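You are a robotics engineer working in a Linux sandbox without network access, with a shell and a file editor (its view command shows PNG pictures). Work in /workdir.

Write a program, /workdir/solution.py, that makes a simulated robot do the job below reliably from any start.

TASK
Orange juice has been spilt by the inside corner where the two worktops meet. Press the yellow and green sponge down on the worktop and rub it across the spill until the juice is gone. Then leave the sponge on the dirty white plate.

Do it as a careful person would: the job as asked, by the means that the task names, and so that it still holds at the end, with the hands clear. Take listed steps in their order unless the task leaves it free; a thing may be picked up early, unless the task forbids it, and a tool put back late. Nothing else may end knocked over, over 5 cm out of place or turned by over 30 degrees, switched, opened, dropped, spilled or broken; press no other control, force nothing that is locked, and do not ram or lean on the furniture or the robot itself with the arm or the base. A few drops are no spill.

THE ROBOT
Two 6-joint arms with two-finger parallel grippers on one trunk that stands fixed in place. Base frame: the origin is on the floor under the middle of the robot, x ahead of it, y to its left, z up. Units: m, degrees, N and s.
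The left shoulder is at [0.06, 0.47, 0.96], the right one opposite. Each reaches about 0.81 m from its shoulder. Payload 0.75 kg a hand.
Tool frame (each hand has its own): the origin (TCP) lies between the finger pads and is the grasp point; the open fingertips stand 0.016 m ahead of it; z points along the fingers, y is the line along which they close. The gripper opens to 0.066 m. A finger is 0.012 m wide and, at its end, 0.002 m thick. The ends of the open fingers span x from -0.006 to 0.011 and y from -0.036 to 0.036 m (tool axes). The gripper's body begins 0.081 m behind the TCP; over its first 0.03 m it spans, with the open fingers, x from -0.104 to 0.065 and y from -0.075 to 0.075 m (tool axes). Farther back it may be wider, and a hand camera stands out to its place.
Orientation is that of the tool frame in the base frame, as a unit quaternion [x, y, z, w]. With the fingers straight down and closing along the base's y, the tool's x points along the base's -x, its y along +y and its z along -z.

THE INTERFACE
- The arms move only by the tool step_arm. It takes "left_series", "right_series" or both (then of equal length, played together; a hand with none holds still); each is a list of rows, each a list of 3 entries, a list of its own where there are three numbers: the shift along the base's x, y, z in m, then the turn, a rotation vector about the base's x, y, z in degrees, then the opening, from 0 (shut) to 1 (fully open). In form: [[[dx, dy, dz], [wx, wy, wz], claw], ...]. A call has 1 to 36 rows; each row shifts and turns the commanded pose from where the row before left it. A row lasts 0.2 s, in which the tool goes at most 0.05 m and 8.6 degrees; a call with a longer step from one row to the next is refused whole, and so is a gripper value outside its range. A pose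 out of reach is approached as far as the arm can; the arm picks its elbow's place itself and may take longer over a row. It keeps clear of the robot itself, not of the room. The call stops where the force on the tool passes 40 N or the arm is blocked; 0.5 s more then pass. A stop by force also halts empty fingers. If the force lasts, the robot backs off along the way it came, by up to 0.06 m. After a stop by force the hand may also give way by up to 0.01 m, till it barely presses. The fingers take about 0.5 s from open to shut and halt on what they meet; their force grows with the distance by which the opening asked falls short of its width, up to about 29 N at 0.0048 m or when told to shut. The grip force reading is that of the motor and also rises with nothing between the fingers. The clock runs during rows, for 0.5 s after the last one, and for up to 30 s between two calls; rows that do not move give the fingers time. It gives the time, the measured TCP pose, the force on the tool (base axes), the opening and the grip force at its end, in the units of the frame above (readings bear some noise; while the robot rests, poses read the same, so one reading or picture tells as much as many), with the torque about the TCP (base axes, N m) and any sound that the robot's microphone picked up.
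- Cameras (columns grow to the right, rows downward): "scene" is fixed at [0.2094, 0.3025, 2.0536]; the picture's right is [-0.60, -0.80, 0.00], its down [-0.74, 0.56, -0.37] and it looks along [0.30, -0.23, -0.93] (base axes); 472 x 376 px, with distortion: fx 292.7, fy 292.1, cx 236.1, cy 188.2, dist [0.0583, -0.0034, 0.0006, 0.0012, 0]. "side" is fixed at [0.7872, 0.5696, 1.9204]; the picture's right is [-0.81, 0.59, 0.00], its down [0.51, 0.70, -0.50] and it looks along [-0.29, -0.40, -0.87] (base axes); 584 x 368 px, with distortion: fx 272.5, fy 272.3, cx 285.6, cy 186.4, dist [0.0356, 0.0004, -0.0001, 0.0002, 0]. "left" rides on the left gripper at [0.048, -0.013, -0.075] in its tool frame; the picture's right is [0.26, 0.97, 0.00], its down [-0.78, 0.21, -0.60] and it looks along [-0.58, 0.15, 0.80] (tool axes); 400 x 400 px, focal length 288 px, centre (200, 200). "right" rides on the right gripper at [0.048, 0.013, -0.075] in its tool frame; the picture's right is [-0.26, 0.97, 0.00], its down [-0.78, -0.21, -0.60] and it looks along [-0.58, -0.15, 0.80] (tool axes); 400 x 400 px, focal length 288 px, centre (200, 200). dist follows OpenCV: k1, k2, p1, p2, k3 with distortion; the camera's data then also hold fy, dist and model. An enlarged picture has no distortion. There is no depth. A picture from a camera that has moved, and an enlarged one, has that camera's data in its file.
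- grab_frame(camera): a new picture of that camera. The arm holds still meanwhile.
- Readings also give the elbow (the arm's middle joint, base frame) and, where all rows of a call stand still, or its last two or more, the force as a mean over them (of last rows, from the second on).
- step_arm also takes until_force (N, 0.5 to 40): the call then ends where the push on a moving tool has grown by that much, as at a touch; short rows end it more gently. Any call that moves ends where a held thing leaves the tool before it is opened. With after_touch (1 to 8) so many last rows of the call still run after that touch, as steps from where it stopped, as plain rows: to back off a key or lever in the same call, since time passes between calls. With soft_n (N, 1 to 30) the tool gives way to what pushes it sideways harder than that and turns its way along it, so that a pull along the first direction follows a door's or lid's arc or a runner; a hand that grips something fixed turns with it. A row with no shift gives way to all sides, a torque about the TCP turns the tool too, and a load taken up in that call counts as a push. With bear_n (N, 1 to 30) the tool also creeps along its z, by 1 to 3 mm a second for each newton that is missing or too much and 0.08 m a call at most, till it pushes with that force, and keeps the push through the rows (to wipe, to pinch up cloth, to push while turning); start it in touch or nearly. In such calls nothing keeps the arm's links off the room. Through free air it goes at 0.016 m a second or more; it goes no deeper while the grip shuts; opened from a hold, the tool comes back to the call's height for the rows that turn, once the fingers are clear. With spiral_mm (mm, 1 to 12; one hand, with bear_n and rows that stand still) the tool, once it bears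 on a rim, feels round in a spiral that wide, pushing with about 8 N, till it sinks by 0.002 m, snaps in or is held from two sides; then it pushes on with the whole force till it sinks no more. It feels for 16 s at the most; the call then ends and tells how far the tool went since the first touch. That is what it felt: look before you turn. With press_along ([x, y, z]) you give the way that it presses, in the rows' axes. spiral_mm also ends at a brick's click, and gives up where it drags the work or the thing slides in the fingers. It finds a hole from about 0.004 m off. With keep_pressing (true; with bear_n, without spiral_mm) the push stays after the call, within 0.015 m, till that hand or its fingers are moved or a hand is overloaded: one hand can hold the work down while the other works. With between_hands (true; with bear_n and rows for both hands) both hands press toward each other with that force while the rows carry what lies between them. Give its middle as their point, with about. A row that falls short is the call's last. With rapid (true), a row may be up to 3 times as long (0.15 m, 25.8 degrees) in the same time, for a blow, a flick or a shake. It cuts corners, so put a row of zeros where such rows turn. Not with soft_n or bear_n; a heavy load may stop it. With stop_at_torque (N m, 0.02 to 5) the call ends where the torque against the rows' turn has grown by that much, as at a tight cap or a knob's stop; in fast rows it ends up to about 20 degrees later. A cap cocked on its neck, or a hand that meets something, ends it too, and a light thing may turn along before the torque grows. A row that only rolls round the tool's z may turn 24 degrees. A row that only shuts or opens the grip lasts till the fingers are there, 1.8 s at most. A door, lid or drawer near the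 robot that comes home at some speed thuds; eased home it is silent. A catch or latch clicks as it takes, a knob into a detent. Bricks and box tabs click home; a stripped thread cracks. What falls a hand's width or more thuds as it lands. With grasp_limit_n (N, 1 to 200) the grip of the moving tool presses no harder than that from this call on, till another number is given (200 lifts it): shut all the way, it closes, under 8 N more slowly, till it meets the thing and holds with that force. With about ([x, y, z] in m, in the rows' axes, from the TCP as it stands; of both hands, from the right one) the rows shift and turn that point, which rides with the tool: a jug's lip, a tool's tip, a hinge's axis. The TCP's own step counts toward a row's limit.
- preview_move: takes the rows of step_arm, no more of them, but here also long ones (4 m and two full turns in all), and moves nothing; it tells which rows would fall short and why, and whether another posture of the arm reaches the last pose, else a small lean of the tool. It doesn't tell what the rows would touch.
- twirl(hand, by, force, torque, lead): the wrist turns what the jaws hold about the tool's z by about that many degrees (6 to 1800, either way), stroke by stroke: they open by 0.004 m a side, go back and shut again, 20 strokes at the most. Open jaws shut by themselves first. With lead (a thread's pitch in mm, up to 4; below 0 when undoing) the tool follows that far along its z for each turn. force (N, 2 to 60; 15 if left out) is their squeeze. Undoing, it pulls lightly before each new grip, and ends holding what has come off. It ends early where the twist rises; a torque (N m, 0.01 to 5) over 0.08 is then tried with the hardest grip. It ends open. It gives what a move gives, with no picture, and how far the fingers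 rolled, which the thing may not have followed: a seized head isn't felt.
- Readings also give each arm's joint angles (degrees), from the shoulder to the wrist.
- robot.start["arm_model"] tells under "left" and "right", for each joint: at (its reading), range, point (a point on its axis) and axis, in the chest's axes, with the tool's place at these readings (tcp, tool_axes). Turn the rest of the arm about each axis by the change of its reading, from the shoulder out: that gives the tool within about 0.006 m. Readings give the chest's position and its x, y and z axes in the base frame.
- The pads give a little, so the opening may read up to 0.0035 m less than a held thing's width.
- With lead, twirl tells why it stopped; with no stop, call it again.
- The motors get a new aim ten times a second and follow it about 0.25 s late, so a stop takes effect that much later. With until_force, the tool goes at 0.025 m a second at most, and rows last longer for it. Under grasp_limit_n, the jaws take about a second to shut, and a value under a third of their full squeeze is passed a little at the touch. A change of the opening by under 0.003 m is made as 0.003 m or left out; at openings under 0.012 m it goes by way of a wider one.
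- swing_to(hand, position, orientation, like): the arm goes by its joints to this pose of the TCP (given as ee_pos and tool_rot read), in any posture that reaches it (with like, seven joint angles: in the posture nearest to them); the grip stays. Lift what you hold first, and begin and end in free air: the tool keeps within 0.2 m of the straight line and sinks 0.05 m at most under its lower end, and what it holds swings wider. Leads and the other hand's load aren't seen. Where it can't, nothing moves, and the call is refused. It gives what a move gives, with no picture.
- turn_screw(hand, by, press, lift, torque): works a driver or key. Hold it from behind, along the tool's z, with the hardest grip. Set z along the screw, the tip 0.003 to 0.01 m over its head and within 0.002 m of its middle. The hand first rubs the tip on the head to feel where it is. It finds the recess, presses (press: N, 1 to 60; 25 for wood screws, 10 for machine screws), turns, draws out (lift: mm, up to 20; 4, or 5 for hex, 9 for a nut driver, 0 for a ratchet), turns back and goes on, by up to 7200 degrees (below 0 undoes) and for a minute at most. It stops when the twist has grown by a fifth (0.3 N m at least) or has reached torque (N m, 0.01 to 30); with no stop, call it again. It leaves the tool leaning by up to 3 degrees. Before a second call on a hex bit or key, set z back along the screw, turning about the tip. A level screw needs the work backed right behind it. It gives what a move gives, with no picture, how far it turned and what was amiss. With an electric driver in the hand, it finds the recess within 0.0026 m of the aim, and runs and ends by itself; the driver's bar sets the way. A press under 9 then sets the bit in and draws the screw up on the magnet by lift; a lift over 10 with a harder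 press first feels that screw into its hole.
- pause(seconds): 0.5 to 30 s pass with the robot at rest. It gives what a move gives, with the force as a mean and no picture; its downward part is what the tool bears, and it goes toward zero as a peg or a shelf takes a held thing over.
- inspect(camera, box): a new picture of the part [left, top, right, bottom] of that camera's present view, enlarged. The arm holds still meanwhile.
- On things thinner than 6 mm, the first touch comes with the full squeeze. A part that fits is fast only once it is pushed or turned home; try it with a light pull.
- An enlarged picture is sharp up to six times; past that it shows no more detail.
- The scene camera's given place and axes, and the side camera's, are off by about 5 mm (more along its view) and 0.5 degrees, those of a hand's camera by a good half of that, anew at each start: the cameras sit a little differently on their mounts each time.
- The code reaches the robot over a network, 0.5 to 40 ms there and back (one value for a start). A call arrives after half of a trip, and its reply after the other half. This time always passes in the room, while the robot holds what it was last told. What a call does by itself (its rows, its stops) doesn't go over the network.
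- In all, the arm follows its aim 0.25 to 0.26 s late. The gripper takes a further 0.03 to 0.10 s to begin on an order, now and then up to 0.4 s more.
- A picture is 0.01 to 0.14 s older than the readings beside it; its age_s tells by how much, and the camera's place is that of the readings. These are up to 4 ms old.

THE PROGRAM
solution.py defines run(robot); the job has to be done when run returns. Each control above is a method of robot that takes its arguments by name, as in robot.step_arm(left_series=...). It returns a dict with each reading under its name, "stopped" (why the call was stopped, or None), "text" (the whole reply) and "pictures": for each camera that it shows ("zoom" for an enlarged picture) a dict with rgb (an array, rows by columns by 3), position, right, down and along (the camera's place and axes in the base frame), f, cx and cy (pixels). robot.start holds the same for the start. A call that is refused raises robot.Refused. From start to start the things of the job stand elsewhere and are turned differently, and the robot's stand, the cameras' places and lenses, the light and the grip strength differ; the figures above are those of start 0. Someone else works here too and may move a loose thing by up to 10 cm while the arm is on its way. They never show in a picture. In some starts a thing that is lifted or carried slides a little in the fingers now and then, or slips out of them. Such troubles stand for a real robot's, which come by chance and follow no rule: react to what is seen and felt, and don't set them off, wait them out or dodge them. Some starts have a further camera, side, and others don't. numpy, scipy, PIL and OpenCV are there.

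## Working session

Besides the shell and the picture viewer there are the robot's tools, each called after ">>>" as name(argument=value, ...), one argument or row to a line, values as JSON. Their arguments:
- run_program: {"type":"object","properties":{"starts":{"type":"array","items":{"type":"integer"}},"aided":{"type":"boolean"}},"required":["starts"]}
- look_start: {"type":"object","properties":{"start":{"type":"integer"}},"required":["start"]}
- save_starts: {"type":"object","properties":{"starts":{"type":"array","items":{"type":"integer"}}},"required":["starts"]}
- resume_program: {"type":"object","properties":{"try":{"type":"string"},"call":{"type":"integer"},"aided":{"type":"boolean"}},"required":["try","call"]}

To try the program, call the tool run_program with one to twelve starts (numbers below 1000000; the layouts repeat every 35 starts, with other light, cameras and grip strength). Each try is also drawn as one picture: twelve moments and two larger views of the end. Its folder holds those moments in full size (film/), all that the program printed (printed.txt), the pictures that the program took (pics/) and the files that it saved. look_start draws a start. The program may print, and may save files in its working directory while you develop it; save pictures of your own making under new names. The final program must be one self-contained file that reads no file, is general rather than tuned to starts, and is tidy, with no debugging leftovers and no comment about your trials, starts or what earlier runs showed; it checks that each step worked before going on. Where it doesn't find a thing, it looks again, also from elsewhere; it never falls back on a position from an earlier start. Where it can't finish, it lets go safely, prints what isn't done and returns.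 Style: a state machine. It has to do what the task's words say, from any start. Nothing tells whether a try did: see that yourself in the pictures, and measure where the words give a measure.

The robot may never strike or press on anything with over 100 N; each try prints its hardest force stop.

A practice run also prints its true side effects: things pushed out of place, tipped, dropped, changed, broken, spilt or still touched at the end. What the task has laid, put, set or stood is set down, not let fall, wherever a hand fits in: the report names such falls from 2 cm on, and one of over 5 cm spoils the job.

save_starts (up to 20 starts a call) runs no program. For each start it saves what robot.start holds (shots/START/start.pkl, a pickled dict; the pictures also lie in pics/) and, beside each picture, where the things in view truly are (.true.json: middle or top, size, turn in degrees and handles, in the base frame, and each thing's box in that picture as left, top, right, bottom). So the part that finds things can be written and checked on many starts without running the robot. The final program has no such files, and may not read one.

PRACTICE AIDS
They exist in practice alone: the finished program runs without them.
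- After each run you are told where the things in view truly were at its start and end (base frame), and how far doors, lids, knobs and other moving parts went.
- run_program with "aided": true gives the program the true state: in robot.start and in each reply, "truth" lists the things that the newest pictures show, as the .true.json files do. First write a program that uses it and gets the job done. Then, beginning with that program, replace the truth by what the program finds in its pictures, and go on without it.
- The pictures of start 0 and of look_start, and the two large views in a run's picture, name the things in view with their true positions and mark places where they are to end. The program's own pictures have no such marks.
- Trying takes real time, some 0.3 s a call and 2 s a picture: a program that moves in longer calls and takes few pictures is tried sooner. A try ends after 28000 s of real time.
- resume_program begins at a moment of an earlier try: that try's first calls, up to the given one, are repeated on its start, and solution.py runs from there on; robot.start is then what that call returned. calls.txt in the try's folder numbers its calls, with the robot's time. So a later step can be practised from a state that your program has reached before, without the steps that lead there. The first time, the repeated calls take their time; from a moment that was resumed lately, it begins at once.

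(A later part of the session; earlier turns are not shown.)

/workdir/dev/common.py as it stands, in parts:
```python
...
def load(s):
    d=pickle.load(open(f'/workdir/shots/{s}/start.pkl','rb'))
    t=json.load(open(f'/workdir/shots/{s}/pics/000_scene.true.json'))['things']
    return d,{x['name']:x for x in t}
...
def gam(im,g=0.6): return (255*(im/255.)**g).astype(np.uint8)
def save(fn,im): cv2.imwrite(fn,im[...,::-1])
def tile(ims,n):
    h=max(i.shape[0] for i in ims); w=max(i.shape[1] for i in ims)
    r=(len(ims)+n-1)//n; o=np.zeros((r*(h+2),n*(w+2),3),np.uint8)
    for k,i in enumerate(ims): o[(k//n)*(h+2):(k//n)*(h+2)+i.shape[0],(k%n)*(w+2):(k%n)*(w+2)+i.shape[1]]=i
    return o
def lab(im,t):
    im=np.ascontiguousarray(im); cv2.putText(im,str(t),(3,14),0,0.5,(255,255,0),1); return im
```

View /workdir/dev/a.png

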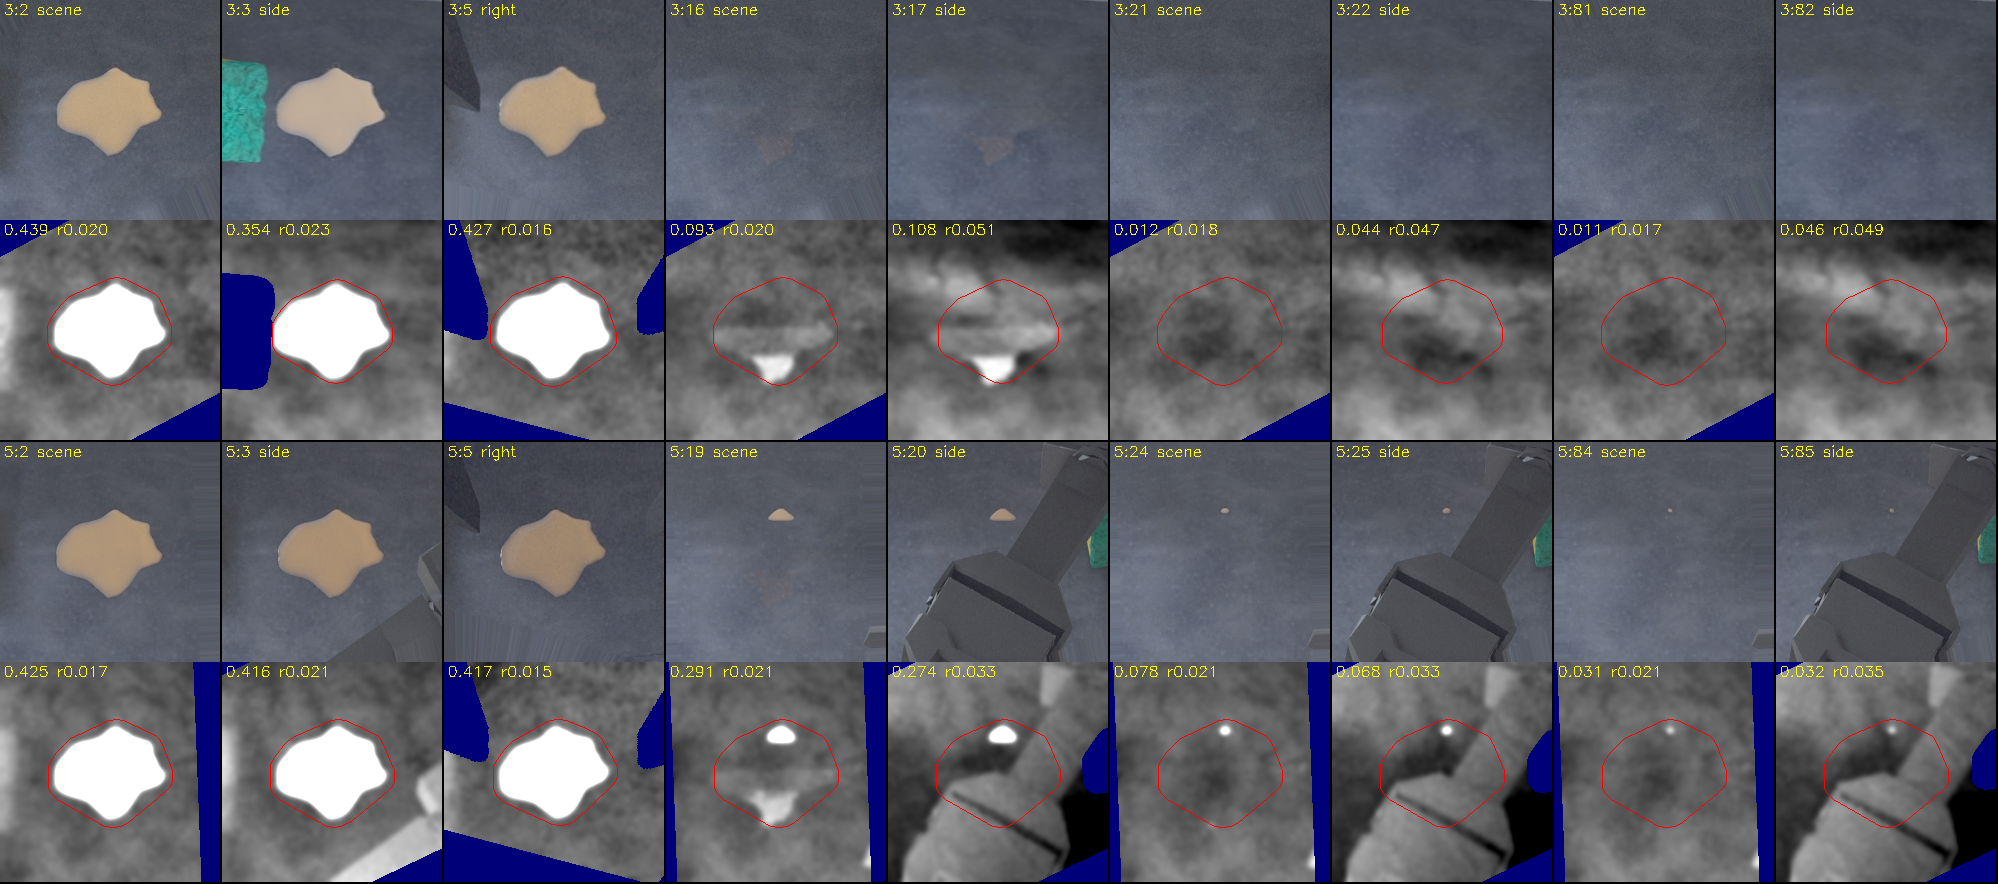

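```bash
cd /workdir; sed -n '1,125p' runs/008_start5/log.txt | cut -c1-200 | grep -v spot_plate
```

```text
== survey t0.0 pic 0
  . t6.2 n17 d[-0.1548 -0.4577  0.0412] c1.00 p[0.1982, -0.6757, 1.1235] F[-5.4, 8.8, -8.7] gap 0.0661 gf 0.0   
  . pic 0 true sponge [0.42, -0.41, 0.916] 0.932 rel [-0.059  0.337  0.214] [[0.394, -0.257, 0.91]]
  . pic 1 true sponge [0.42, -0.41, 0.916] 0.932 rel [-0.059  0.337  0.214] [[0.394, -0.257, 0.91]]
  spot_sponge 1.92 [ 0.438  -0.419   0.9158] 0
  spot_sponge 1.83 [ 0.4231 -0.4101  0.9158] -2
  spot_spill 0.31 [ 0.4279 -0.5827] n1318
  spot_spill 0.35 [ 0.4112 -0.5738] n1394
  . pic 2 true sponge [0.42, -0.41, 0.916] 0.932 rel [-0.059  0.337  0.214] [[0.394, -0.257, 0.91]]
  spot_spill 0.35 [ 0.4266 -0.5817] n1372
  . pic 3 true sponge [0.42, -0.41, 0.916] 0.932 rel [-0.059  0.337  0.214] [[0.394, -0.257, 0.91]]
  spot_spill 0.36 [ 0.4108 -0.5733] n1373
== calibrate t6.2 pic 4
  . t10.1 n16 d[ 0.1543  0.4107 -0.1385] c1.00 p[0.3501, -0.2726, 0.984] F[-9.8, -6.2, -1.9] gap 0.0661 gf 0.0   
  . pic 4 true sponge [0.42, -0.41, 0.916] 0.932 rel [-0.071 -0.136  0.069] [[0.394, -0.257, 0.91]]
  fit_camera_mount [ 0.0005 -0.0003  0.0013]
== view_spill t10.1 pic 5
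  . t10.8 n1 d[0.    0.    0.016] c1.00 p[0.352, -0.2697, 0.9957] F[-6.8, -4.8, -6.3] gap 0.0661 gf 0.0   
  . t13.5 n11 d[ 0.0092 -0.3041  0.0543] c1.00 p[0.3599, -0.5706, 1.0522] F[-11.1, 4.0, -8.1] gap 0.0661 gf 0.1   
  . pic 5 true sponge [0.42, -0.41, 0.916] 0.932 rel [-0.06   0.159  0.138] [[0.394, -0.257, 0.91]]
  spot_spill 0.33 [ 0.4013 -0.5758] n1309
== align t13.5 pic 6
  . t15.7 n8 d[-0.0069  0.1516 -0.0157] c1.00 p[0.3545, -0.4209, 1.0338] F[12.2, 1.8, 5.2] gap 0.0661 gf 0.1   
  . pic 6 true sponge [0.42, -0.41, 0.916] 0.932 rel [-0.035  0.011  0.13 ] [[0.394, -0.257, 0.91]]
  spot_sponge 1.86 [ 0.4201 -0.4161  0.9158] 4
  fit_sponge misfit 0.48 at [ 0.424  -0.4079  0.9146] h 2.6 z0.0315 tilt [ 4. -2.]
  fit_sponge misfit 0.46 at [ 0.4248 -0.5396  1.0196] h 0.2 z0.062 tilt [-83.9  -3.3]
  . t18.9 n13 d[-0.0147 -0.119   0.1218] c1.00 p[0.341, -0.5386, 1.1587] F[-6.3, 8.4, -3.3] gap 0.0661 gf 0.0   
  . pic 7 true sponge [0.42, -0.41, 0.916] 0.932 rel [-0.05  -0.223  0.172] [[0.394, -0.257, 0.91]]
  spot_sponge None
== survey t18.9 pic 8
  . t22.0 n13 d[-0.141  -0.1414 -0.0387] c1.00 p[0.2035, -0.6838, 1.1176] F[5.0, -11.2, 8.3] gap 0.0661 gf 0.1   
  . t22.7 n1 d[-0.0035  0.0038  0.0024] c1.00 p[0.1991, -0.6812, 1.1205] F[6.1, -10.2, 8.2] gap 0.0661 gf 0.0   
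  . pic 8 true sponge [0.42, -0.41, 0.916] 0.932 rel [-0.055  0.346  0.203] [[0.394, -0.257, 0.91]]
  . pic 9 true sponge [0.42, -0.41, 0.916] 0.932 rel [-0.055  0.346  0.203] [[0.394, -0.257, 0.91]]
  spot_sponge 1.93 [ 0.437  -0.419   0.9158] 0
  spot_sponge 1.82 [ 0.4231 -0.4101  0.9158] -2
== align t22.7 pic 10
  . t26.5 n16 d[ 0.1529  0.2622 -0.084 ] c1.00 p[0.3464, -0.4166, 1.0416] F[-4.1, -2.1, 1.6] gap 0.0661 gf 0.1   
  . pic 10 true sponge [0.42, -0.41, 0.916] 0.932 rel [-0.036  0.009  0.141] [[0.394, -0.257, 0.91]]
  spot_sponge 1.84 [ 0.4221 -0.4172  0.9158] 4
  fit_sponge misfit 0.48 at [ 0.4254 -0.4077  0.9159] h 2.3 z0.0315 tilt [ 4.5 -2.1]
  fit_sponge misfit 1.39 at [ 0.4033 -0.5443  0.9663] h 16.1 z0.062 tilt [-60.6   9.9]
  . t27.9 n4 d[ 0.0391  0.0073 -0.055 ] c1.00 p[0.3848, -0.4095, 0.9855] F[-5.7, -1.6, 0.8] gap 0.0661 gf 0.0   
  . pic 11 true sponge [0.42, -0.41, 0.916] 0.932 rel [-0.019  0.003  0.076] [[0.394, -0.257, 0.91]]
  fit_sponge misfit 0.46 at [ 0.4244 -0.4085  0.9148] h 2.9 z0.0315 tilt [ 4.7 -1.7]
  . t28.8 n2 d[ 0.0277  0.0004 -0.0189] c1.00 p[0.4106, -0.4082, 0.9652] F[-12.0, -1.4, -2.4] gap 0.0661 gf 0.0   
  . pic 12 true sponge [0.42, -0.41, 0.916] 0.932 rel [0.002 0.002 0.05 ] [[0.394, -0.257, 0.91]]
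  fit_sponge misfit 0.50 at [ 0.4236 -0.4103  0.914 ] h 3.0 z0.0315 tilt [ 4.5 -1.4]
  . t29.6 n1 d[ 0.013  -0.0021 -0.0074] c1.00 p[0.4238, -0.41, 0.9583] F[-11.3, -2.2, -0.6] gap 0.0661 gf 0.1   
  . pic 13 true sponge [0.42, -0.41, 0.916] 0.932 rel [0.013 0.004 0.04 ] [[0.394, -0.257, 0.91]]
  fit_sponge misfit 0.52 at [ 0.4236 -0.411   0.9138] h 3.0 z0.0315 tilt [ 4.6 -1.3]
  spot_spill 0.33 [ 0.4051 -0.5628] n1330
== grasp t29.6 pic 14
  . t31.1 n5 d[ 0.      0.     -0.0342] c1.00 p[0.4301, -0.4107, 0.93] F[1.4, -0.1, 8.5] gap 0.0661 gf 0.0   
  . t31.8 n1 d[ 0.      0.     -0.0059] c1.00 p[0.43, -0.411, 0.9244] F[-0.2, 0.4, 7.3] gap 0.0661 gf 0.1   
  . pic 14 true sponge [0.417, -0.415, 0.933] 0.965 rel [ 0.011 -0.004 -0.011] [[0.394, -0.257, 0.91]]
  . t33.1 n3 d[0. 0. 0.] c0.30 p[0.4293, -0.4101, 0.9215] F[-6.3, -0.8, 2.0] gap 0.0212 gf 7.9   
  . t34.0 n2 d[0.   0.   0.02] c0.30 p[0.4252, -0.4107, 0.9261] F[0.8, 0.9, -9.9] gap 0.0212 gf 7.6   
  . t34.7 n1 d[0.0041 0.0006 0.0154] c0.30 p[0.4298, -0.4104, 0.9403] F[1.9, -1.0, -9.8] gap 0.0212 gf 8.0   
  . pic 15 true sponge [0.416, -0.41, 0.952] 0.987 rel [ 0.011  0.    -0.015] [[0.394, -0.257, 0.91]]
== wipe t34.7 pic 16
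  . pic 16 true sponge [0.416, -0.41, 0.952] 0.987 rel [ 0.011  0.    -0.015] [[0.394, -0.257, 0.91]]
  . pic 17 true sponge [0.416, -0.41, 0.952] 0.987 rel [ 0.011  0.    -0.015] [[0.394, -0.257, 0.91]]
  . t38.1 n14 d[-0.0001 -0.0734  0.0011] c0.30 p[0.4311, -0.4819, 0.9548] F[-13.1, -2.6, -2.9] gap 0.0212 gf 7.8   
  . t38.8 n1 d[-0.0014 -0.0019 -0.0134] c0.30 p[0.4316, -0.4833, 0.9447] F[2.0, 1.0, 5.5] gap 0.0212 gf 7.5   
  . t39.9 n3 d[-0.0019 -0.0005 -0.0193] c0.30 p[0.4299, -0.4836, 0.9266] F[0.7, -0.1, 7.0] gap 0.0212 gf 7.5   
  . t47.6 n36 d[ 0.     -0.0533  0.    ] c0.30 p[0.4313, -0.5556, 0.9229] F[9.5, -11.7, 9.9] gap 0.0212 gf 7.2 BEAR  
  . t55.3 n36 d[-0.0255 -0.0356  0.    ] c0.30 p[0.4059, -0.5887, 0.9227] F[10.9, -12.5, 6.2] gap 0.0212 gf 7.3 BEAR  
  . t63.0 n36 d[-0.0255 -0.0356  0.    ] c0.30 p[0.3796, -0.6202, 0.9223] F[11.0, -13.2, 6.7] gap 0.0212 gf 7.3 BEAR  
  . t64.9 n7 d[0.     0.1244 0.    ] c0.30 p[0.378, -0.4954, 0.9226] F[-8.2, -10.0, 3.6] gap 0.0212 gf 6.9 BEAR  
== check t64.9 pic 18
  . t65.6 n1 d[0.     0.     0.0188] c0.30 p[0.375, -0.486, 0.9284] F[1.6, -1.4, -10.2] gap 0.0212 gf 6.9   
  . t66.4 n1 d[ 0.003  -0.0094  0.013 ] c0.30 p[0.3778, -0.493, 0.9408] F[1.9, 0.9, -9.1] gap 0.0212 gf 7.6   
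  . t68.7 n9 d[ 0.0273 -0.2208  0.0006] c0.30 p[0.4058, -0.7107, 0.9502] F[-12.2, 6.7, -1.1] gap 0.0212 gf 7.5   
  . t69.4 n1 d[-0.0007 -0.0031 -0.0088] c0.30 p[0.4059, -0.7138, 0.9419] F[-11.5, 6.6, -0.4] gap 0.0212 gf 7.8   
  . pic 18 true sponge [0.404, -0.704, 0.949] 0.986 rel [ 0.007 -0.002 -0.01 ] [[0.394, -0.257, 0.91]]
  . pic 19 true sponge [0.404, -0.704, 0.949] 0.986 rel [ 0.007 -0.002 -0.01 ] [[0.394, -0.257, 0.91]]
  spot_traces n1365 (array([ 0.3726, -0.6017]), array([ 0.4726, -0.5577]))
  . pic 20 true sponge [0.404, -0.704, 0.949] 0.986 rel [ 0.007 -0.002 -0.01 ] [[0.394, -0.257, 0.91]]
  spot_traces n416 (array([ 0.4388, -0.5923]), array([ 0.4568, -0.5643]))
== wipe t69.4 pic 21
  . pic 21 true sponge [0.404, -0.704, 0.949] 0.986 rel [ 0.007 -0.002 -0.01 ] [[0.394, -0.257, 0.91]]
  . pic 22 true sponge [0.404, -0.704, 0.949] 0.986 rel [ 0.007 -0.002 -0.01 ] [[0.394, -0.257, 0.91]]
  . t71.9 n9 d[ 0.0297  0.205  -0.0005] c0.30 p[0.436, -0.5137, 0.9376] F[-10.0, -0.7, -3.3] gap 0.0212 gf 7.1   
  . t72.6 n1 d[-0.0004  0.0049  0.0038] c0.30 p[0.4358, -0.5082, 0.9373] F[3.3, -0.6, -2.5] gap 0.0212 gf 6.8   
  . t73.5 n2 d[-0.0002 -0.0006 -0.0119] c0.30 p[0.4376, -0.507, 0.9334] F[6.6, 1.6, 2.7] gap 0.0212 gf 7.0   
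  . t74.4 n2 d[-0.002  -0.0018 -0.008 ] c0.30 p[0.4358, -0.5084, 0.9305] F[1.3, 1.3, 6.0] gap 0.0212 gf 7.6   
  . t82.1 n36 d[-0.023  -0.0867  0.    ] c0.30 p[0.413, -0.5974, 0.9226] F[-2.6, -0.4, 5.8] gap 0.0212 gf 7.2 BEAR  
  . t89.8 n36 d[-0.023 -0.     0.   ] c0.30 p[0.3897, -0.5852, 0.9219] F[-8.5, 8.7, 4.5] gap 0.0212 gf 7.4 BEAR  
  . t96.7 n32 d[-0.0174  0.0867  0.    ] c0.30 p[0.3743, -0.525, 0.9227] F[1.7, -14.4, 11.6] gap 0.0212 gf 6.9 BEAR  
== check t96.7 pic 23
  . t97.4 n1 d[0.     0.     0.0187] c0.30 p[0.3698, -0.5107, 0.9261] F[2.2, -1.8, -8.9] gap 0.0212 gf 7.6   
  . t98.3 n2 d[ 0.0045 -0.0143  0.0153] c0.30 p[0.3741, -0.5211, 0.9414] F[3.4, 1.3, -7.6] gap 0.0212 gf 7.7   
  . t100.5 n8 d[ 0.031  -0.1927  0.    ] c0.30 p[0.4049, -0.7118, 0.9484] F[-11.5, 6.7, -0.5] gap 0.0212 gf 7.3   
  . t101.2 n1 d[ 0.0002 -0.002  -0.007 ] c0.30 p[0.4058, -0.7152, 0.9419] F[-12.5, 5.9, -1.0] gap 0.0212 gf 7.4   
  . pic 23 true sponge [0.404, -0.705, 0.949] 0.986 rel [ 0.007 -0.002 -0.01 ] [[0.394, -0.257, 0.91]]
  . pic 24 true sponge [0.404, -0.705, 0.949] 0.986 rel [ 0.007 -0.002 -0.01 ] [[0.394, -0.257, 0.91]]
  spot_traces n112 (array([ 0.4626, -0.5937]), array([ 0.4726, -0.5817]))
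  . pic 25 true sponge [0.404, -0.705, 0.949] 0.986 rel [ 0.007 -0.002 -0.01 ] [[0.394, -0.257, 0.91]]
  spot_traces n93 (array([ 0.4478, -0.5843]), array([ 0.4568, -0.5733]))
== wipe t101.2 pic 26
  . pic 26 true sponge [0.404, -0.705, 0.949] 0.986 rel [ 0.007 -0.002 -0.01 ] [[0.394, -0.257, 0.91]]
  . pic 27 true sponge [0.404, -0.705, 0.949] 0.986 rel [ 0.007 -0.002 -0.01 ] [[0.394, -0.257, 0.91]]
  . t103.5 n8 d[ 0.0304  0.1824 -0.0005] c0.30 p[0.4349, -0.5379, 0.934] F[-4.1, -0.7, -6.4] gap 0.0212 gf 7.6   
  . t104.2 n1 d[0.0013 0.0051 0.0074] c0.30 p[0.4361, -0.5321, 0.9372] F[1.1, -1.0, -9.8] gap 0.0212 gf 7.5   
  . t105.1 n2 d[ 0.0001 -0.0007 -0.0118] c0.30 p[0.4389, -0.5316, 0.9346] F[9.4, 0.6, 2.6] gap 0.0212 gf 7.5   
  . t106.0 n2 d[-0.0027 -0.0012 -0.0092] c0.30 p[0.4366, -0.5327, 0.931] F[1.2, 1.4, 4.6] gap 0.0212 gf 7.6   
  . t110.3 n19 d[0. 0. 0.] c0.30 p[0.4388, -0.5513, 0.9228] F[9.0, -12.5, 10.8] gap 0.0212 gf 7.8 BEAR  
== check t110.3 pic 28
  . t111.0 n1 d[0.     0.     0.0186] c0.30 p[0.4342, -0.5349, 0.9242] F[-0.8, -1.6, -6.3] gap 0.0212 gf 7.8   
  . t111.9 n2 d[ 0.0046 -0.0164  0.0172] c0.30 p[0.4381, -0.5474, 0.9382] F[1.9, -0.2, -9.1] gap 0.0212 gf 7.2   
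  . t113.9 n7 d[-0.033  -0.1664  0.0032] c0.30 p[0.4051, -0.7138, 0.9542] F[-11.1, 6.1, -1.9] gap 0.0212 gf 7.1   
  . t114.6 n1 d[-0.      0.     -0.0128] c0.30 p[0.4053, -0.716, 0.9424] F[-10.7, 5.2, 0.0] gap 0.0212 gf 7.1   
  . pic 28 true sponge [0.404, -0.706, 0.949] 0.987 rel [ 0.007 -0.001 -0.01 ] [[0.394, -0.257, 0.91]]
```

```bash
cd /workdir; awk '/== grasp/{f=1} f' runs/008_start6/log.txt | head -90 | cut -c1-220 | grep -v spot_plate
```

```text
== grasp t21.0 pic 10
  . t22.6 n5 d[ 0.      0.     -0.0329] c1.00 p[0.3814, -0.4106, 0.9298] F[1.2, 0.9, 6.7] gap 0.066 gf 0.1   
  . t23.3 n1 d[ 0.      0.     -0.0043] c1.00 p[0.3813, -0.4109, 0.925] F[0.6, -1.8, 7.0] gap 0.066 gf 0.0   
  . pic 10 true sponge [0.37, -0.41, 0.916] 0.932 rel [0.013 0.002 0.005] [[0.328, -0.189, 0.91]]
  . t25.8 n3 d[0. 0. 0.] c0.30 p[0.3816, -0.4102, 0.9243] F[0.4, -0.3, 5.5] gap 0.0223 gf 16.6   
  . t26.7 n2 d[0.   0.   0.02] c0.30 p[0.3781, -0.4113, 0.9321] F[0.3, 1.6, -9.6] gap 0.0223 gf 16.5   
  . t27.5 n1 d[0.0035 0.0011 0.0122] c0.30 p[0.3816, -0.4102, 0.9445] F[1.6, 0.7, -9.4] gap 0.0223 gf 15.8   
  . pic 11 true sponge [0.37, -0.408, 0.933] 0.95 rel [0.014 0.004 0.008] [[0.328, -0.189, 0.91]]
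== wipe t27.5 pic 12
  . pic 12 true sponge [0.37, -0.408, 0.933] 0.95 rel [0.014 0.004 0.008] [[0.328, -0.189, 0.91]]
  . pic 13 true sponge [0.37, -0.408, 0.933] 0.95 rel [0.014 0.004 0.008] [[0.328, -0.189, 0.91]]
  . t31.0 n14 d[-0.0153 -0.0802 -0.0017] c0.30 p[0.3674, -0.4881, 0.9525] F[-12.7, -1.6, -3.1] gap 0.0223 gf 16.2   
  . t31.7 n1 d[-0.0011 -0.0023 -0.0097] c0.30 p[0.3694, -0.4903, 0.9467] F[2.1, 1.1, 5.7] gap 0.0223 gf 16.5   
  . t32.8 n3 d[-0.0031 -0.0001 -0.0199] c0.30 p[0.3671, -0.4913, 0.9299] F[2.5, 0.7, 11.7] gap 0.0226 gf 17.4   
  . t40.6 n36 d[-0.0122 -0.      0.    ] c0.30 p[0.3602, -0.4988, 0.9257] F[15.7, -4.9, 13.1] gap 0.0226 gf 17.1 BEAR  
  . t48.8 n36 d[-0.0367 -0.0198  0.    ] c0.30 p[0.3223, -0.5046, 0.9247] F[12.5, 11.3, 15.1] gap 0.0228 gf 16.0 BEAR  
  . t55.5 n31 d[0.     0.0197 0.    ] c0.30 p[0.3185, -0.5025, 0.9259] F[-6.0, -13.8, 13.2] gap 0.0228 gf 15.5 BEAR  
== check t55.5 pic 14
  . t56.3 n1 d[0.     0.     0.0169] c0.30 p[0.3144, -0.4939, 0.9299] F[0.4, -1.8, -7.7] gap 0.0228 gf 15.7   
  . t57.0 n1 d[ 0.0041 -0.0086  0.0129] c0.30 p[0.3177, -0.4988, 0.9414] F[1.1, 0.1, -9.2] gap 0.0228 gf 15.3   
  . t59.4 n9 d[ 0.0253 -0.2196  0.0014] c0.30 p[0.342, -0.7165, 0.9492] F[-9.7, 7.3, -0.3] gap 0.0228 gf 15.1   
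  . t60.1 n1 d[ 0.001  -0.0019 -0.0064] c0.30 p[0.3434, -0.7193, 0.9435] F[-9.5, 5.8, 0.9] gap 0.0228 gf 15.0   
  . pic 14 true sponge [0.344, -0.715, 0.927] 0.947 rel [0.01  0.    0.014] [[0.328, -0.189, 0.91]]
  . pic 15 true sponge [0.344, -0.715, 0.927] 0.948 rel [0.01  0.    0.014] [[0.328, -0.189, 0.91]]
  spot_traces n0 
  . pic 16 true sponge [0.344, -0.715, 0.927] 0.948 rel [0.01  0.    0.014] [[0.328, -0.189, 0.91]]
  spot_traces n0 
== wipe t60.1 pic 17
  . pic 17 true sponge [0.344, -0.715, 0.927] 0.948 rel [0.01  0.    0.014] [[0.328, -0.189, 0.91]]
  . pic 18 true sponge [0.344, -0.715, 0.927] 0.948 rel [0.01  0.    0.014] [[0.328, -0.189, 0.91]]
  . t62.9 n10 d[ 0.0229  0.2289 -0.0007] c0.30 p[0.367, -0.4959, 0.9432] F[-12.3, -2.6, -3.4] gap 0.0228 gf 14.9   
  . t64.0 n3 d[-0.0007  0.0055 -0.0164] c0.30 p[0.37, -0.4881, 0.932] F[1.3, -1.7, 9.1] gap 0.0228 gf 15.2   
  . t64.8 n1 d[-0.0037 -0.0023 -0.0052] c0.30 p[0.3689, -0.4887, 0.9286] F[3.3, 1.4, 11.2] gap 0.0228 gf 15.9   
  . t72.5 n36 d[-0.0122 -0.      0.    ] c0.30 p[0.3605, -0.496, 0.926] F[16.2, -5.1, 12.7] gap 0.0228 gf 15.3 BEAR  
  . t80.2 n36 d[-0.0367 -0.0198  0.    ] c0.30 p[0.3243, -0.5003, 0.9249] F[14.0, 11.9, 12.5] gap 0.0228 gf 15.9 BEAR  
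  . t82.3 n31 d[0.     0.0197 0.    ] c0.30 p[0.3186, -0.6178, 0.9254] F[2.9, -3.1, 2.6] gap 0.0228 gf 15.7 BEAR stopped in row 8 (right hand): the force on the tool passed its limit at 40 N (the reading 
The arm was held up: stopped in row 8 (right hand): the force on the tool passed its limit at 40 N (the readings are from after the stop); the commanded pose is now the measured one
== recover t82.3 pic 19
  . t85.0 n7 d[0. 0. 0.] c1.00 p[0.3214, -0.6162, 0.9266] F[5.3, -0.2, 1.9] gap 0.0655 gf 0.0   
  . t87.2 n8 d[0.     0.     0.0734] c1.00 p[0.3172, -0.6151, 0.9909] F[2.2, -0.1, -8.4] gap 0.066 gf 0.0   
  . t88.1 n2 d[ 0.0042 -0.0011  0.0091] c1.00 p[0.3206, -0.6166, 0.9993] F[2.2, -0.5, -7.0] gap 0.066 gf 0.1   
== survey t88.1 pic 19
  . t90.5 n9 d[-0.1206 -0.0634  0.1207] c1.00 p[0.2022, -0.6787, 1.1273] F[-4.4, 6.9, -8.1] gap 0.066 gf 0.0   
  . t91.2 n1 d[-0.0022 -0.0013 -0.0073] c1.00 p[0.2004, -0.6835, 1.1212] F[2.2, -5.2, 6.6] gap 0.066 gf 0.1   
  . pic 19 true sponge [0.316, -0.606, 0.916] 0.932 rel [-0.049  0.145  0.195] [[0.328, -0.189, 0.91]]
  . pic 20 true sponge [0.316, -0.606, 0.916] 0.932 rel [-0.049  0.145  0.195] [[0.328, -0.189, 0.91]]
  spot_sponge 1.75 [ 0.2983 -0.6059  0.9158] 86
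  spot_sponge 1.87 [ 0.302  -0.6021  0.9158] 84
== align t91.2 pic 21
  . t95.3 n17 d[ 0.0931 -0.0032 -0.0847] c1.00 p[0.2915, -0.6839, 1.0354] F[-9.1, 8.5, -5.6] gap 0.066 gf 0.0   
  . pic 21 true sponge [0.316, -0.606, 0.916] 0.932 rel [-0.061 -0.014  0.13 ] [[0.328, -0.189, 0.91]]
  spot_sponge 1.89 [ 0.291  -0.5861  0.9158] -90
  fit_sponge misfit 2.21 at [ 0.2947 -0.5885  0.909 ] h -89.4 z0.0315 tilt [ 5.6 -1.7]
  fit_sponge misfit 1.25 at [ 0.4244 -0.5932  1.033 ] h -108.5 z0.062 tilt [  0.4 -89. ]
  . t97.6 n26 d[0.1599 0.1714 0.1336] c1.00 p[0.335, -0.6402, 1.0706] F[-12.1, 10.2, -5.4] gap 0.066 gf 0.1   
  . t98.3 n19 d[0.1164 0.1277 0.0984] c1.00 p[0.3358, -0.639, 1.0707] F[-8.9, 7.0, -4.2] gap 0.066 gf 0.1   
The arm was held up: a pose is out of reach
== recover t98.3 pic 22
  . t100.2 n7 d[0. 0. 0.] c1.00 p[0.3359, -0.639, 1.0708] F[-8.6, 5.9, -3.1] gap 0.066 gf 0.1   
== survey t100.2 pic 22
  . t105.2 n22 d[-0.1359 -0.041   0.0492] c1.00 p[0.2031, -0.6825, 1.1156] F[5.5, -10.4, 8.8] gap 0.066 gf 0.1   
  . pic 22 true sponge [0.316, -0.606, 0.916] 0.932 rel [-0.054  0.141  0.189] [[0.328, -0.189, 0.91]]
  . pic 23 true sponge [0.316, -0.606, 0.916] 0.932 rel [-0.054  0.141  0.189] [[0.328, -0.189, 0.91]]
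  spot_sponge 1.76 [ 0.2985 -0.6063  0.9158] 83
  spot_sponge 1.88 [ 0.302  -0.6021  0.9158] 84
== align t105.2 pic 24
  . t109.3 n17 d[ 0.0904 -0.0042 -0.0791] c1.00 p[0.2876, -0.6824, 1.0382] F[-8.1, 8.7, -6.8] gap 0.066 gf 0.1   
  . pic 24 true sponge [0.316, -0.606, 0.916] 0.932 rel [-0.058 -0.018  0.134] [[0.328, -0.189, 0.91]]
  spot_sponge 1.90 [ 0.292  -0.5851  0.9158] -90
  fit_sponge misfit 2.23 at [ 0.3002 -0.5879  0.9071] h -89.1 z0.0315 tilt [ 5. -4.]
  fit_sponge misfit 1.58 at [ 0.4233 -0.5932  1.0351] h -108.3 z0.062 tilt [  0.4 -87. ]
== survey t109.3 pic 25
  . t113.3 n17 d[-0.0876  0.0024  0.0818] c1.00 p[0.2059, -0.6825, 1.1137] F[2.4, -2.8, -8.2] gap 0.066 gf 0.0   
  . t114.1 n1 d[-0.0059  0.0025  0.0063] c1.00 p[0.1994, -0.6803, 1.1241] F[7.0, -6.7, 7.6] gap 0.066 gf 0.1   
  . pic 25 true sponge [0.316, -0.606, 0.916] 0.932 rel [-0.049  0.147  0.196] [[0.328, -0.189, 0.91]]
  . pic 26 true sponge [0.316, -0.606, 0.916] 0.932 rel [-0.049  0.147  0.196] [[0.328, -0.189, 0.91]]
  spot_sponge 1.78 [ 0.299  -0.607   0.9158] -90
  spot_sponge 1.87 [ 0.302  -0.6022  0.9158] 84
== align t114.1 pic 27
  . t118.2 n17 d[ 0.0941 -0.0065 -0.0876] c1.00 p[0.2883, -0.6841, 1.0384] F[-8.0, 7.7, -3.4] gap 0.066 gf 0.1   
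```

```bash
cd /workdir; python3 - <<'E'
import sys; sys.path.insert(0,'dev')
from common import *
ims=[]
for s in (0,1,3,5,6,7):
    L=pickle.load(open(f'runs/008_start{s}/log.pkl','rb'))
    for i,e in enumerate(L):
        if e['tag'].startswith('grasp') and L[i-1]['tag'].startswith('align'):
            ims+= [lab(gam(L[j]['pic']['rgb']),f"{s}:{j}") for j in (i-1,i)]
L=pickle.load(open(f'runs/008_start6/log.pkl','rb')); ims.append(lab(gam(L[21]['pic']['rgb']),'6:21'))
save('dev/a.png',tile(ims,5))
E
awk '/== place/{f=1} f' runs/008_start0/log.txt | head -60 | cut -c1-200
```

```text
== place t113.6 pic 28
  . pic 28 true sponge [0.467, -0.717, 0.939] 0.958 rel [ 0.007 -0.     0.007] [[0.475, -0.243, 0.91]]
  . pic 29 true sponge [0.467, -0.717, 0.939] 0.958 rel [ 0.007 -0.     0.007] [[0.475, -0.243, 0.91]]
  spot_plate 0.94 [ 0.475 -0.24 ]
  spot_plate 0.96 [ 0.48   -0.2425]
  . t114.6 n1 d[0.     0.     0.0154] c0.30 p[0.4646, -0.7213, 0.9528] F[-11.1, 5.2, -6.1] gap 0.0224 gf 15.5   
  . t115.3 n1 d[ 0.0027 -0.0004  0.0101] c0.30 p[0.4672, -0.7225, 0.9584] F[-5.9, 4.0, -5.6] gap 0.0224 gf 15.5   
  . t119.8 n20 d[0.0128 0.48   0.0045] c0.30 p[0.4788, -0.2484, 0.9722] F[-14.1, -9.1, -4.3] gap 0.0224 gf 15.4   
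  . t120.6 n1 d[ 0.0012  0.0059 -0.0093] c0.30 p[0.4794, -0.2418, 0.9634] F[-13.9, -9.9, -4.2] gap 0.0224 gf 15.4   
  . pic 30 true sponge [0.474, -0.24, 0.954] 0.972 rel [0.008 0.001 0.008] [[0.475, -0.243, 0.91]]
  . pic 31 true sponge [0.474, -0.24, 0.954] 0.972 rel [0.008 0.001 0.008] [[0.475, -0.243, 0.91]]
  spot_plate 0.82 [ 0.475  -0.2375]
  spot_plate 0.83 [ 0.48   -0.2425]
  . t122.1 n4 d[ 0.      0.     -0.0315] c0.30 p[0.4821, -0.2395, 0.9374] F[2.1, 0.8, 6.0] gap 0.0224 gf 15.7   
  . t122.8 n1 d[-0.0027 -0.0023 -0.0055] c0.30 p[0.48, -0.2409, 0.932] F[3.2, 1.1, 7.7] gap 0.0224 gf 15.5   
  . t126.0 n7 d[0. 0. 0.] c1.00 p[0.4795, -0.2409, 0.9317] F[0.8, 0.8, 1.0] gap 0.0661 gf 0.2   
  . t127.9 n7 d[0.     0.     0.0683] c1.00 p[0.4782, -0.2428, 0.9763] F[0.9, 0.2, -9.1] gap 0.0661 gf 0.0   
  . t129.0 n3 d[0.0013 0.0019 0.0237] c1.00 p[0.4798, -0.2387, 1.0] F[-0.2, 0.2, -9.7] gap 0.0661 gf 0.1   
== verify t129.0 pic 32
  . t132.0 n12 d[-0.0648 -0.331   0.05  ] c1.00 p[0.4146, -0.5677, 1.0718] F[-13.6, 5.3, -8.6] gap 0.0661 gf 0.1   
  . t132.7 n1 d[ 0.0004 -0.002  -0.0218] c1.00 p[0.416, -0.5735, 1.055] F[1.8, -1.9, 7.4] gap 0.0661 gf 0.0   
  . pic 32 true sponge [0.45, -0.427, 0.916] 0.932 rel [-0.034  0.142  0.144] [[0.475, -0.243, 0.91]]
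  spot_traces n0 
  . pic 33 true sponge [0.45, -0.427, 0.916] 0.932 rel [-0.034  0.142  0.144] [[0.475, -0.243, 0.91]]
  . pic 34 true sponge [0.45, -0.427, 0.916] 0.932 rel [-0.034  0.142  0.144] [[0.475, -0.243, 0.91]]
  spot_plate 0.94 [ 0.475 -0.24 ]
  spot_plate 0.96 [ 0.48   -0.2425]
  . t135.8 n12 d[ 0.014  0.331 -0.005] c1.00 p[0.4299, -0.2439, 1.0437] F[-15.3, -9.2, -7.9] gap 0.0661 gf 0.0   
  . pic 35 true sponge [0.45, -0.427, 0.916] 0.932 rel [-0.023 -0.186  0.123] [[0.475, -0.243, 0.91]]
  spot_plate 0.54 [ 0.475 -0.245]
  spot_sponge 0.76 [ 0.458  -0.4205  0.9158] 0
== survey t135.8 pic 36
  . t139.8 n17 d[-0.2299 -0.4361  0.0763] c1.00 p[0.2013, -0.6743, 1.122] F[-5.5, 9.5, -10.3] gap 0.0661 gf 0.0   
  . pic 36 true sponge [0.45, -0.427, 0.916] 0.932 rel [-0.099  0.332  0.214] [[0.475, -0.243, 0.91]]
  . pic 37 true sponge [0.45, -0.427, 0.916] 0.932 rel [-0.099  0.332  0.214] [[0.475, -0.243, 0.91]]
  spot_sponge 1.76 [ 0.4545 -0.4289  0.9158] -7
  spot_sponge 1.65 [ 0.4526 -0.4315  0.9158] -9
  spot_plate 0.94 [ 0.475 -0.24 ]
  spot_plate 0.96 [ 0.48   -0.2425]
== align t139.8 pic 38
  . t143.8 n16 d[ 0.1688  0.2555 -0.0855] c1.00 p[0.3649, -0.4231, 1.0363] F[-11.1, -3.6, -5.9] gap 0.0661 gf 0.0   
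  . pic 38 true sponge [0.45, -0.427, 0.916] 0.932 rel [-0.055  0.003  0.137] [[0.475, -0.243, 0.91]]
  spot_sponge 1.82 [ 0.4523 -0.4269  0.9158] -8
  fit_sponge misfit 0.49 at [ 0.4534 -0.4276  0.9154] h -8.4 z0.0315 tilt [-2.5 -2. ]
  fit_sponge misfit 4.05 at [ 0.3873 -0.4154  0.9749] h -9.4 z0.062 tilt [ 2.3 24. ]
  . t145.2 n4 d[ 0.049   0.0013 -0.0501] c1.00 p[0.4133, -0.4202, 0.9857] F[-11.6, -0.5, -3.2] gap 0.0661 gf 0.0   
  . pic 39 true sponge [0.45, -0.427, 0.916] 0.932 rel [-0.021 -0.004  0.076] [[0.475, -0.243, 0.91]]
  fit_sponge misfit 0.49 at [ 0.4513 -0.4277  0.9138] h -8.9 z0.0315 tilt [-2.4 -1.3]
  . t146.2 n2 d[ 0.0261 -0.0057 -0.0202] c1.00 p[0.4394, -0.4259, 0.9651] F[-13.1, -0.7, -2.8] gap 0.0661 gf 0.1   
  . pic 40 true sponge [0.45, -0.427, 0.916] 0.932 rel [ 0.001 -0.001  0.05 ] [[0.475, -0.243, 0.91]]
  fit_sponge misfit 0.51 at [ 0.4499 -0.4275  0.9133] h -9.1 z0.0315 tilt [-2.1 -0.5]
  . t147.0 n1 d[ 0.0105 -0.0016 -0.008 ] c1.00 p[0.4503, -0.4265, 0.9579] F[-12.1, -1.8, -0.6] gap 0.0661 gf 0.1   
  . t147.9 n1 d[-0.0004 -0.001  -0.0008] c1.00 p[0.4518, -0.4276, 0.9582] F[-6.6, 0.2, 1.1] gap 0.0661 gf 0.1   
  . pic 41 true sponge [0.45, -0.427, 0.916] 0.932 rel [ 0.012 -0.001  0.04 ] [[0.475, -0.243, 0.91]]
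  fit_sponge misfit 0.62 at [ 0.4496 -0.428   0.9133] h -9.1 z0.0315 tilt [-1.6 -0.1]
== grasp t147.9 pic 42
  . t149.5 n5 d[ 0.      0.     -0.0346] c1.00 p[0.4539, -0.4288, 0.9278] F[1.7, 1.2, 6.9] gap 0.0661 gf 0.0   
  . t150.3 n1 d[ 0.      0.     -0.0042] c1.00 p[0.4532, -0.4287, 0.9233] F[2.8, 0.1, 7.5] gap 0.0661 gf 0.1   
  . pic 42 true sponge [0.45, -0.427, 0.916] 0.932 rel [0.005 0.001 0.006] [[0.475, -0.243, 0.91]]
  . t152.2 n3 d[0. 0. 0.] c0.30 p[0.4536, -0.4287, 0.9226] F[-1.2, 0.6, 3.7] gap 0.0221 gf 17.6   
```

View /workdir/dev/a.png

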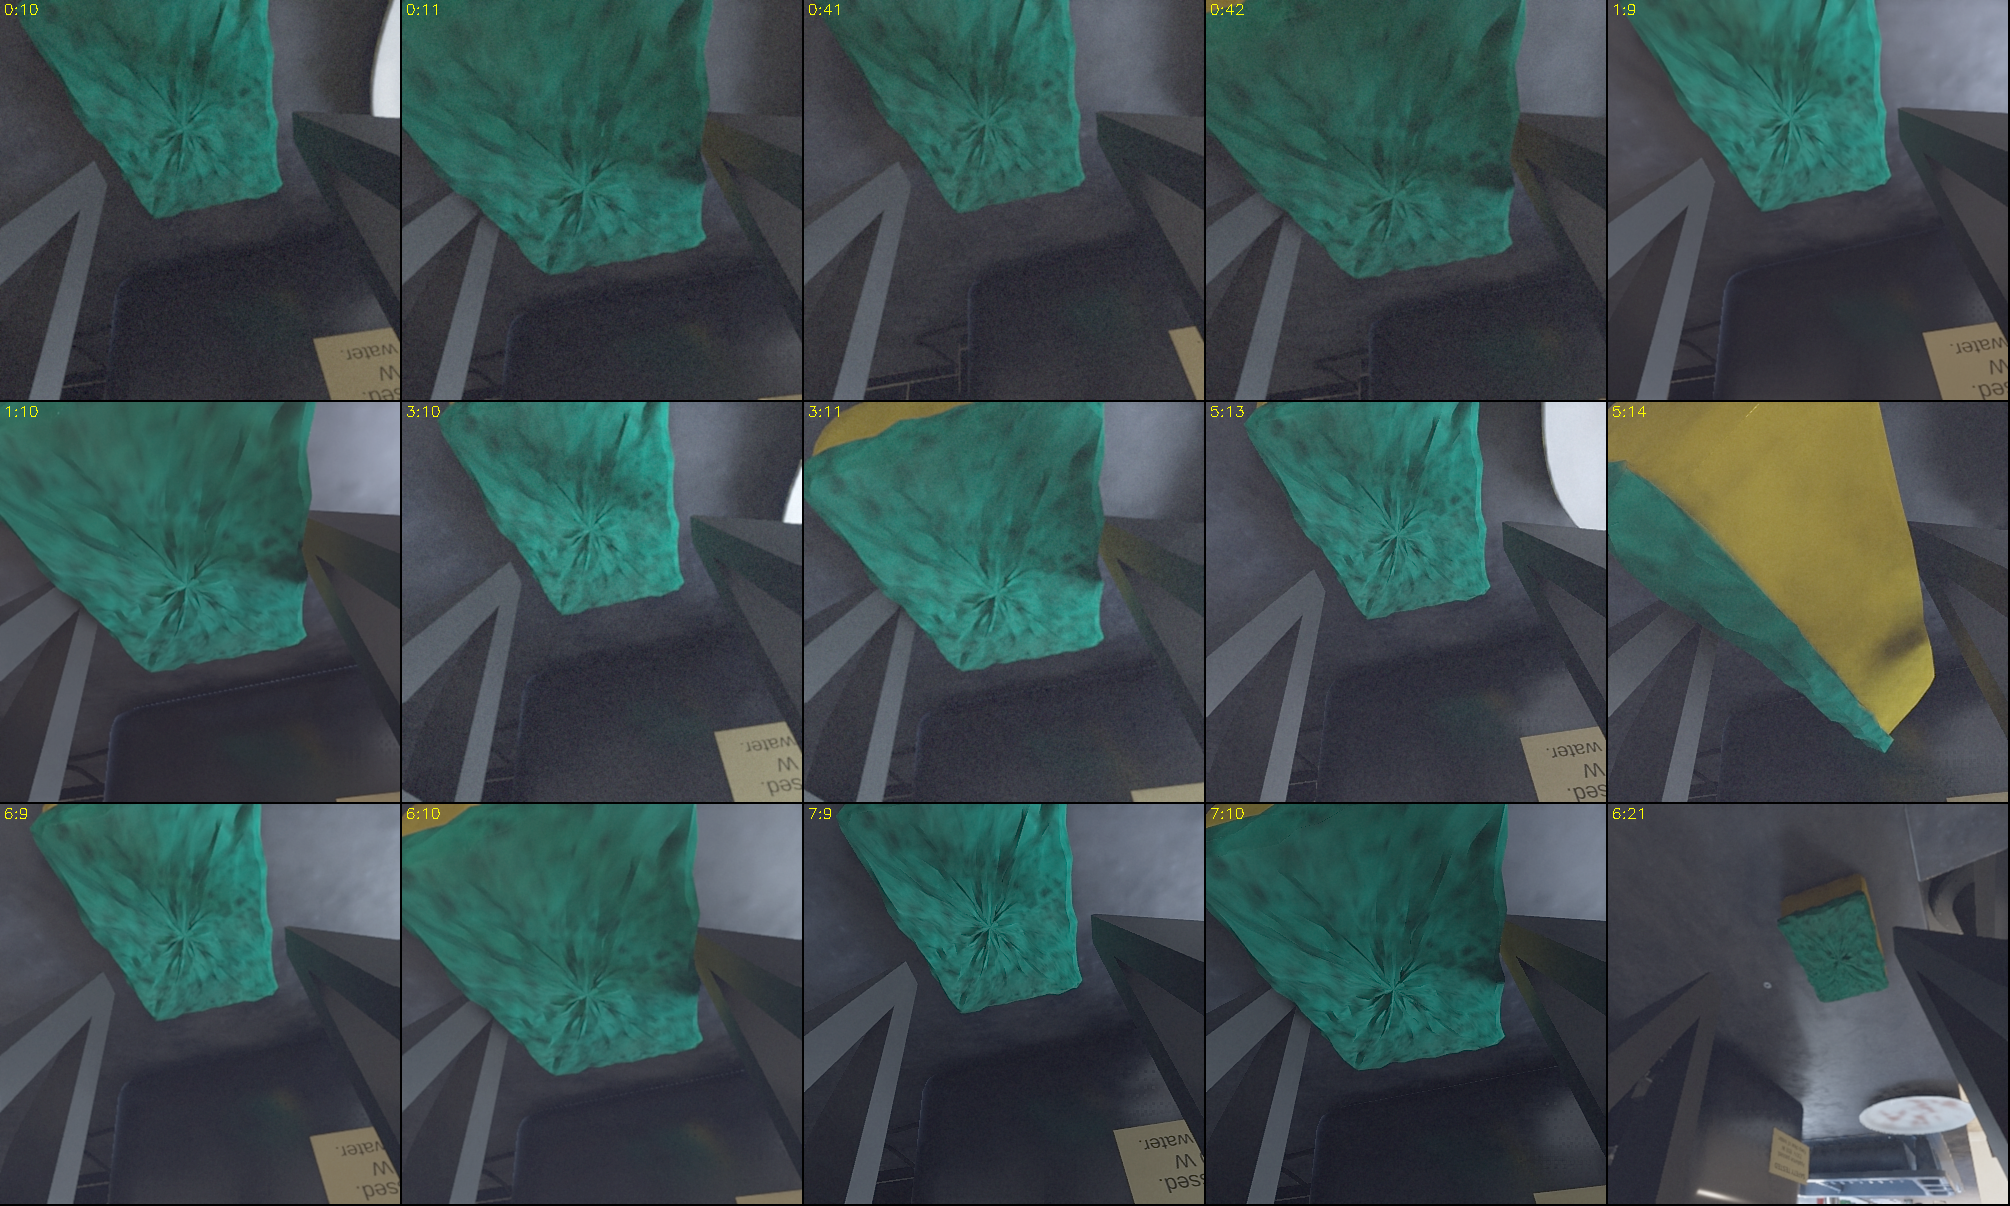

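```bash
cd /workdir; ls runs/008_start0/film runs/008_start0/pics | head -50; grep -n "" runs/008_start0/calls.txt | sed -n '78,100p' | cut -c1-160; cat runs/008_start0/printed.txt | head
```

```text
runs/008_start0/film:
00_0s.png
01_11s.png
02_28s.png
03_41s.png
04_63s.png
05_79s.png
06_99s.png
07_114s.png
08_128s.png
09_140s.png
10_158s.png
11_177s.png

runs/008_start0/pics:
000_left.json
000_left.png
000_right.json
000_right.png
000_scene.json
000_scene.png
000_side.json
000_side.png
004_scene.json
004_scene.png
005_side.json
005_side.png
006_zoom.json
006_zoom.png
007_zoom.json
007_zoom.png
009_right.json
009_right.png
014_right.json
014_right.png
018_right.json
018_right.png
020_right.json
020_right.png
023_right.json
023_right.png
026_right.json
026_right.png
028_right.json
028_right.png
031_right.json
031_right.png
036_right.json
036_right.png
037_scene.json
78:78 113.7 s grab_frame
79:79 113.7 s grab_frame
80:80 114.6 s step_arm
81:81 115.3 s step_arm
82:82 119.8 s step_arm
83:83 120.6 s step_arm
84:84 120.6 s grab_frame
85:85 120.6 s grab_frame
86:86 122.1 s step_arm
87:87 122.8 s step_arm
88:88 126.0 s step_arm
89:89 127.9 s step_arm
90:90 129.0 s step_arm
91:91 132.0 s step_arm
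92:92 132.7 s step_arm
93:93 132.7 s grab_frame
94:94 132.8 s grab_frame
95:95 132.8 s grab_frame
96:96 135.8 s step_arm
97:97 135.9 s grab_frame
98:98 139.8 s step_arm
99:99 139.8 s grab_frame
100:100 139.9 s grab_frame
```

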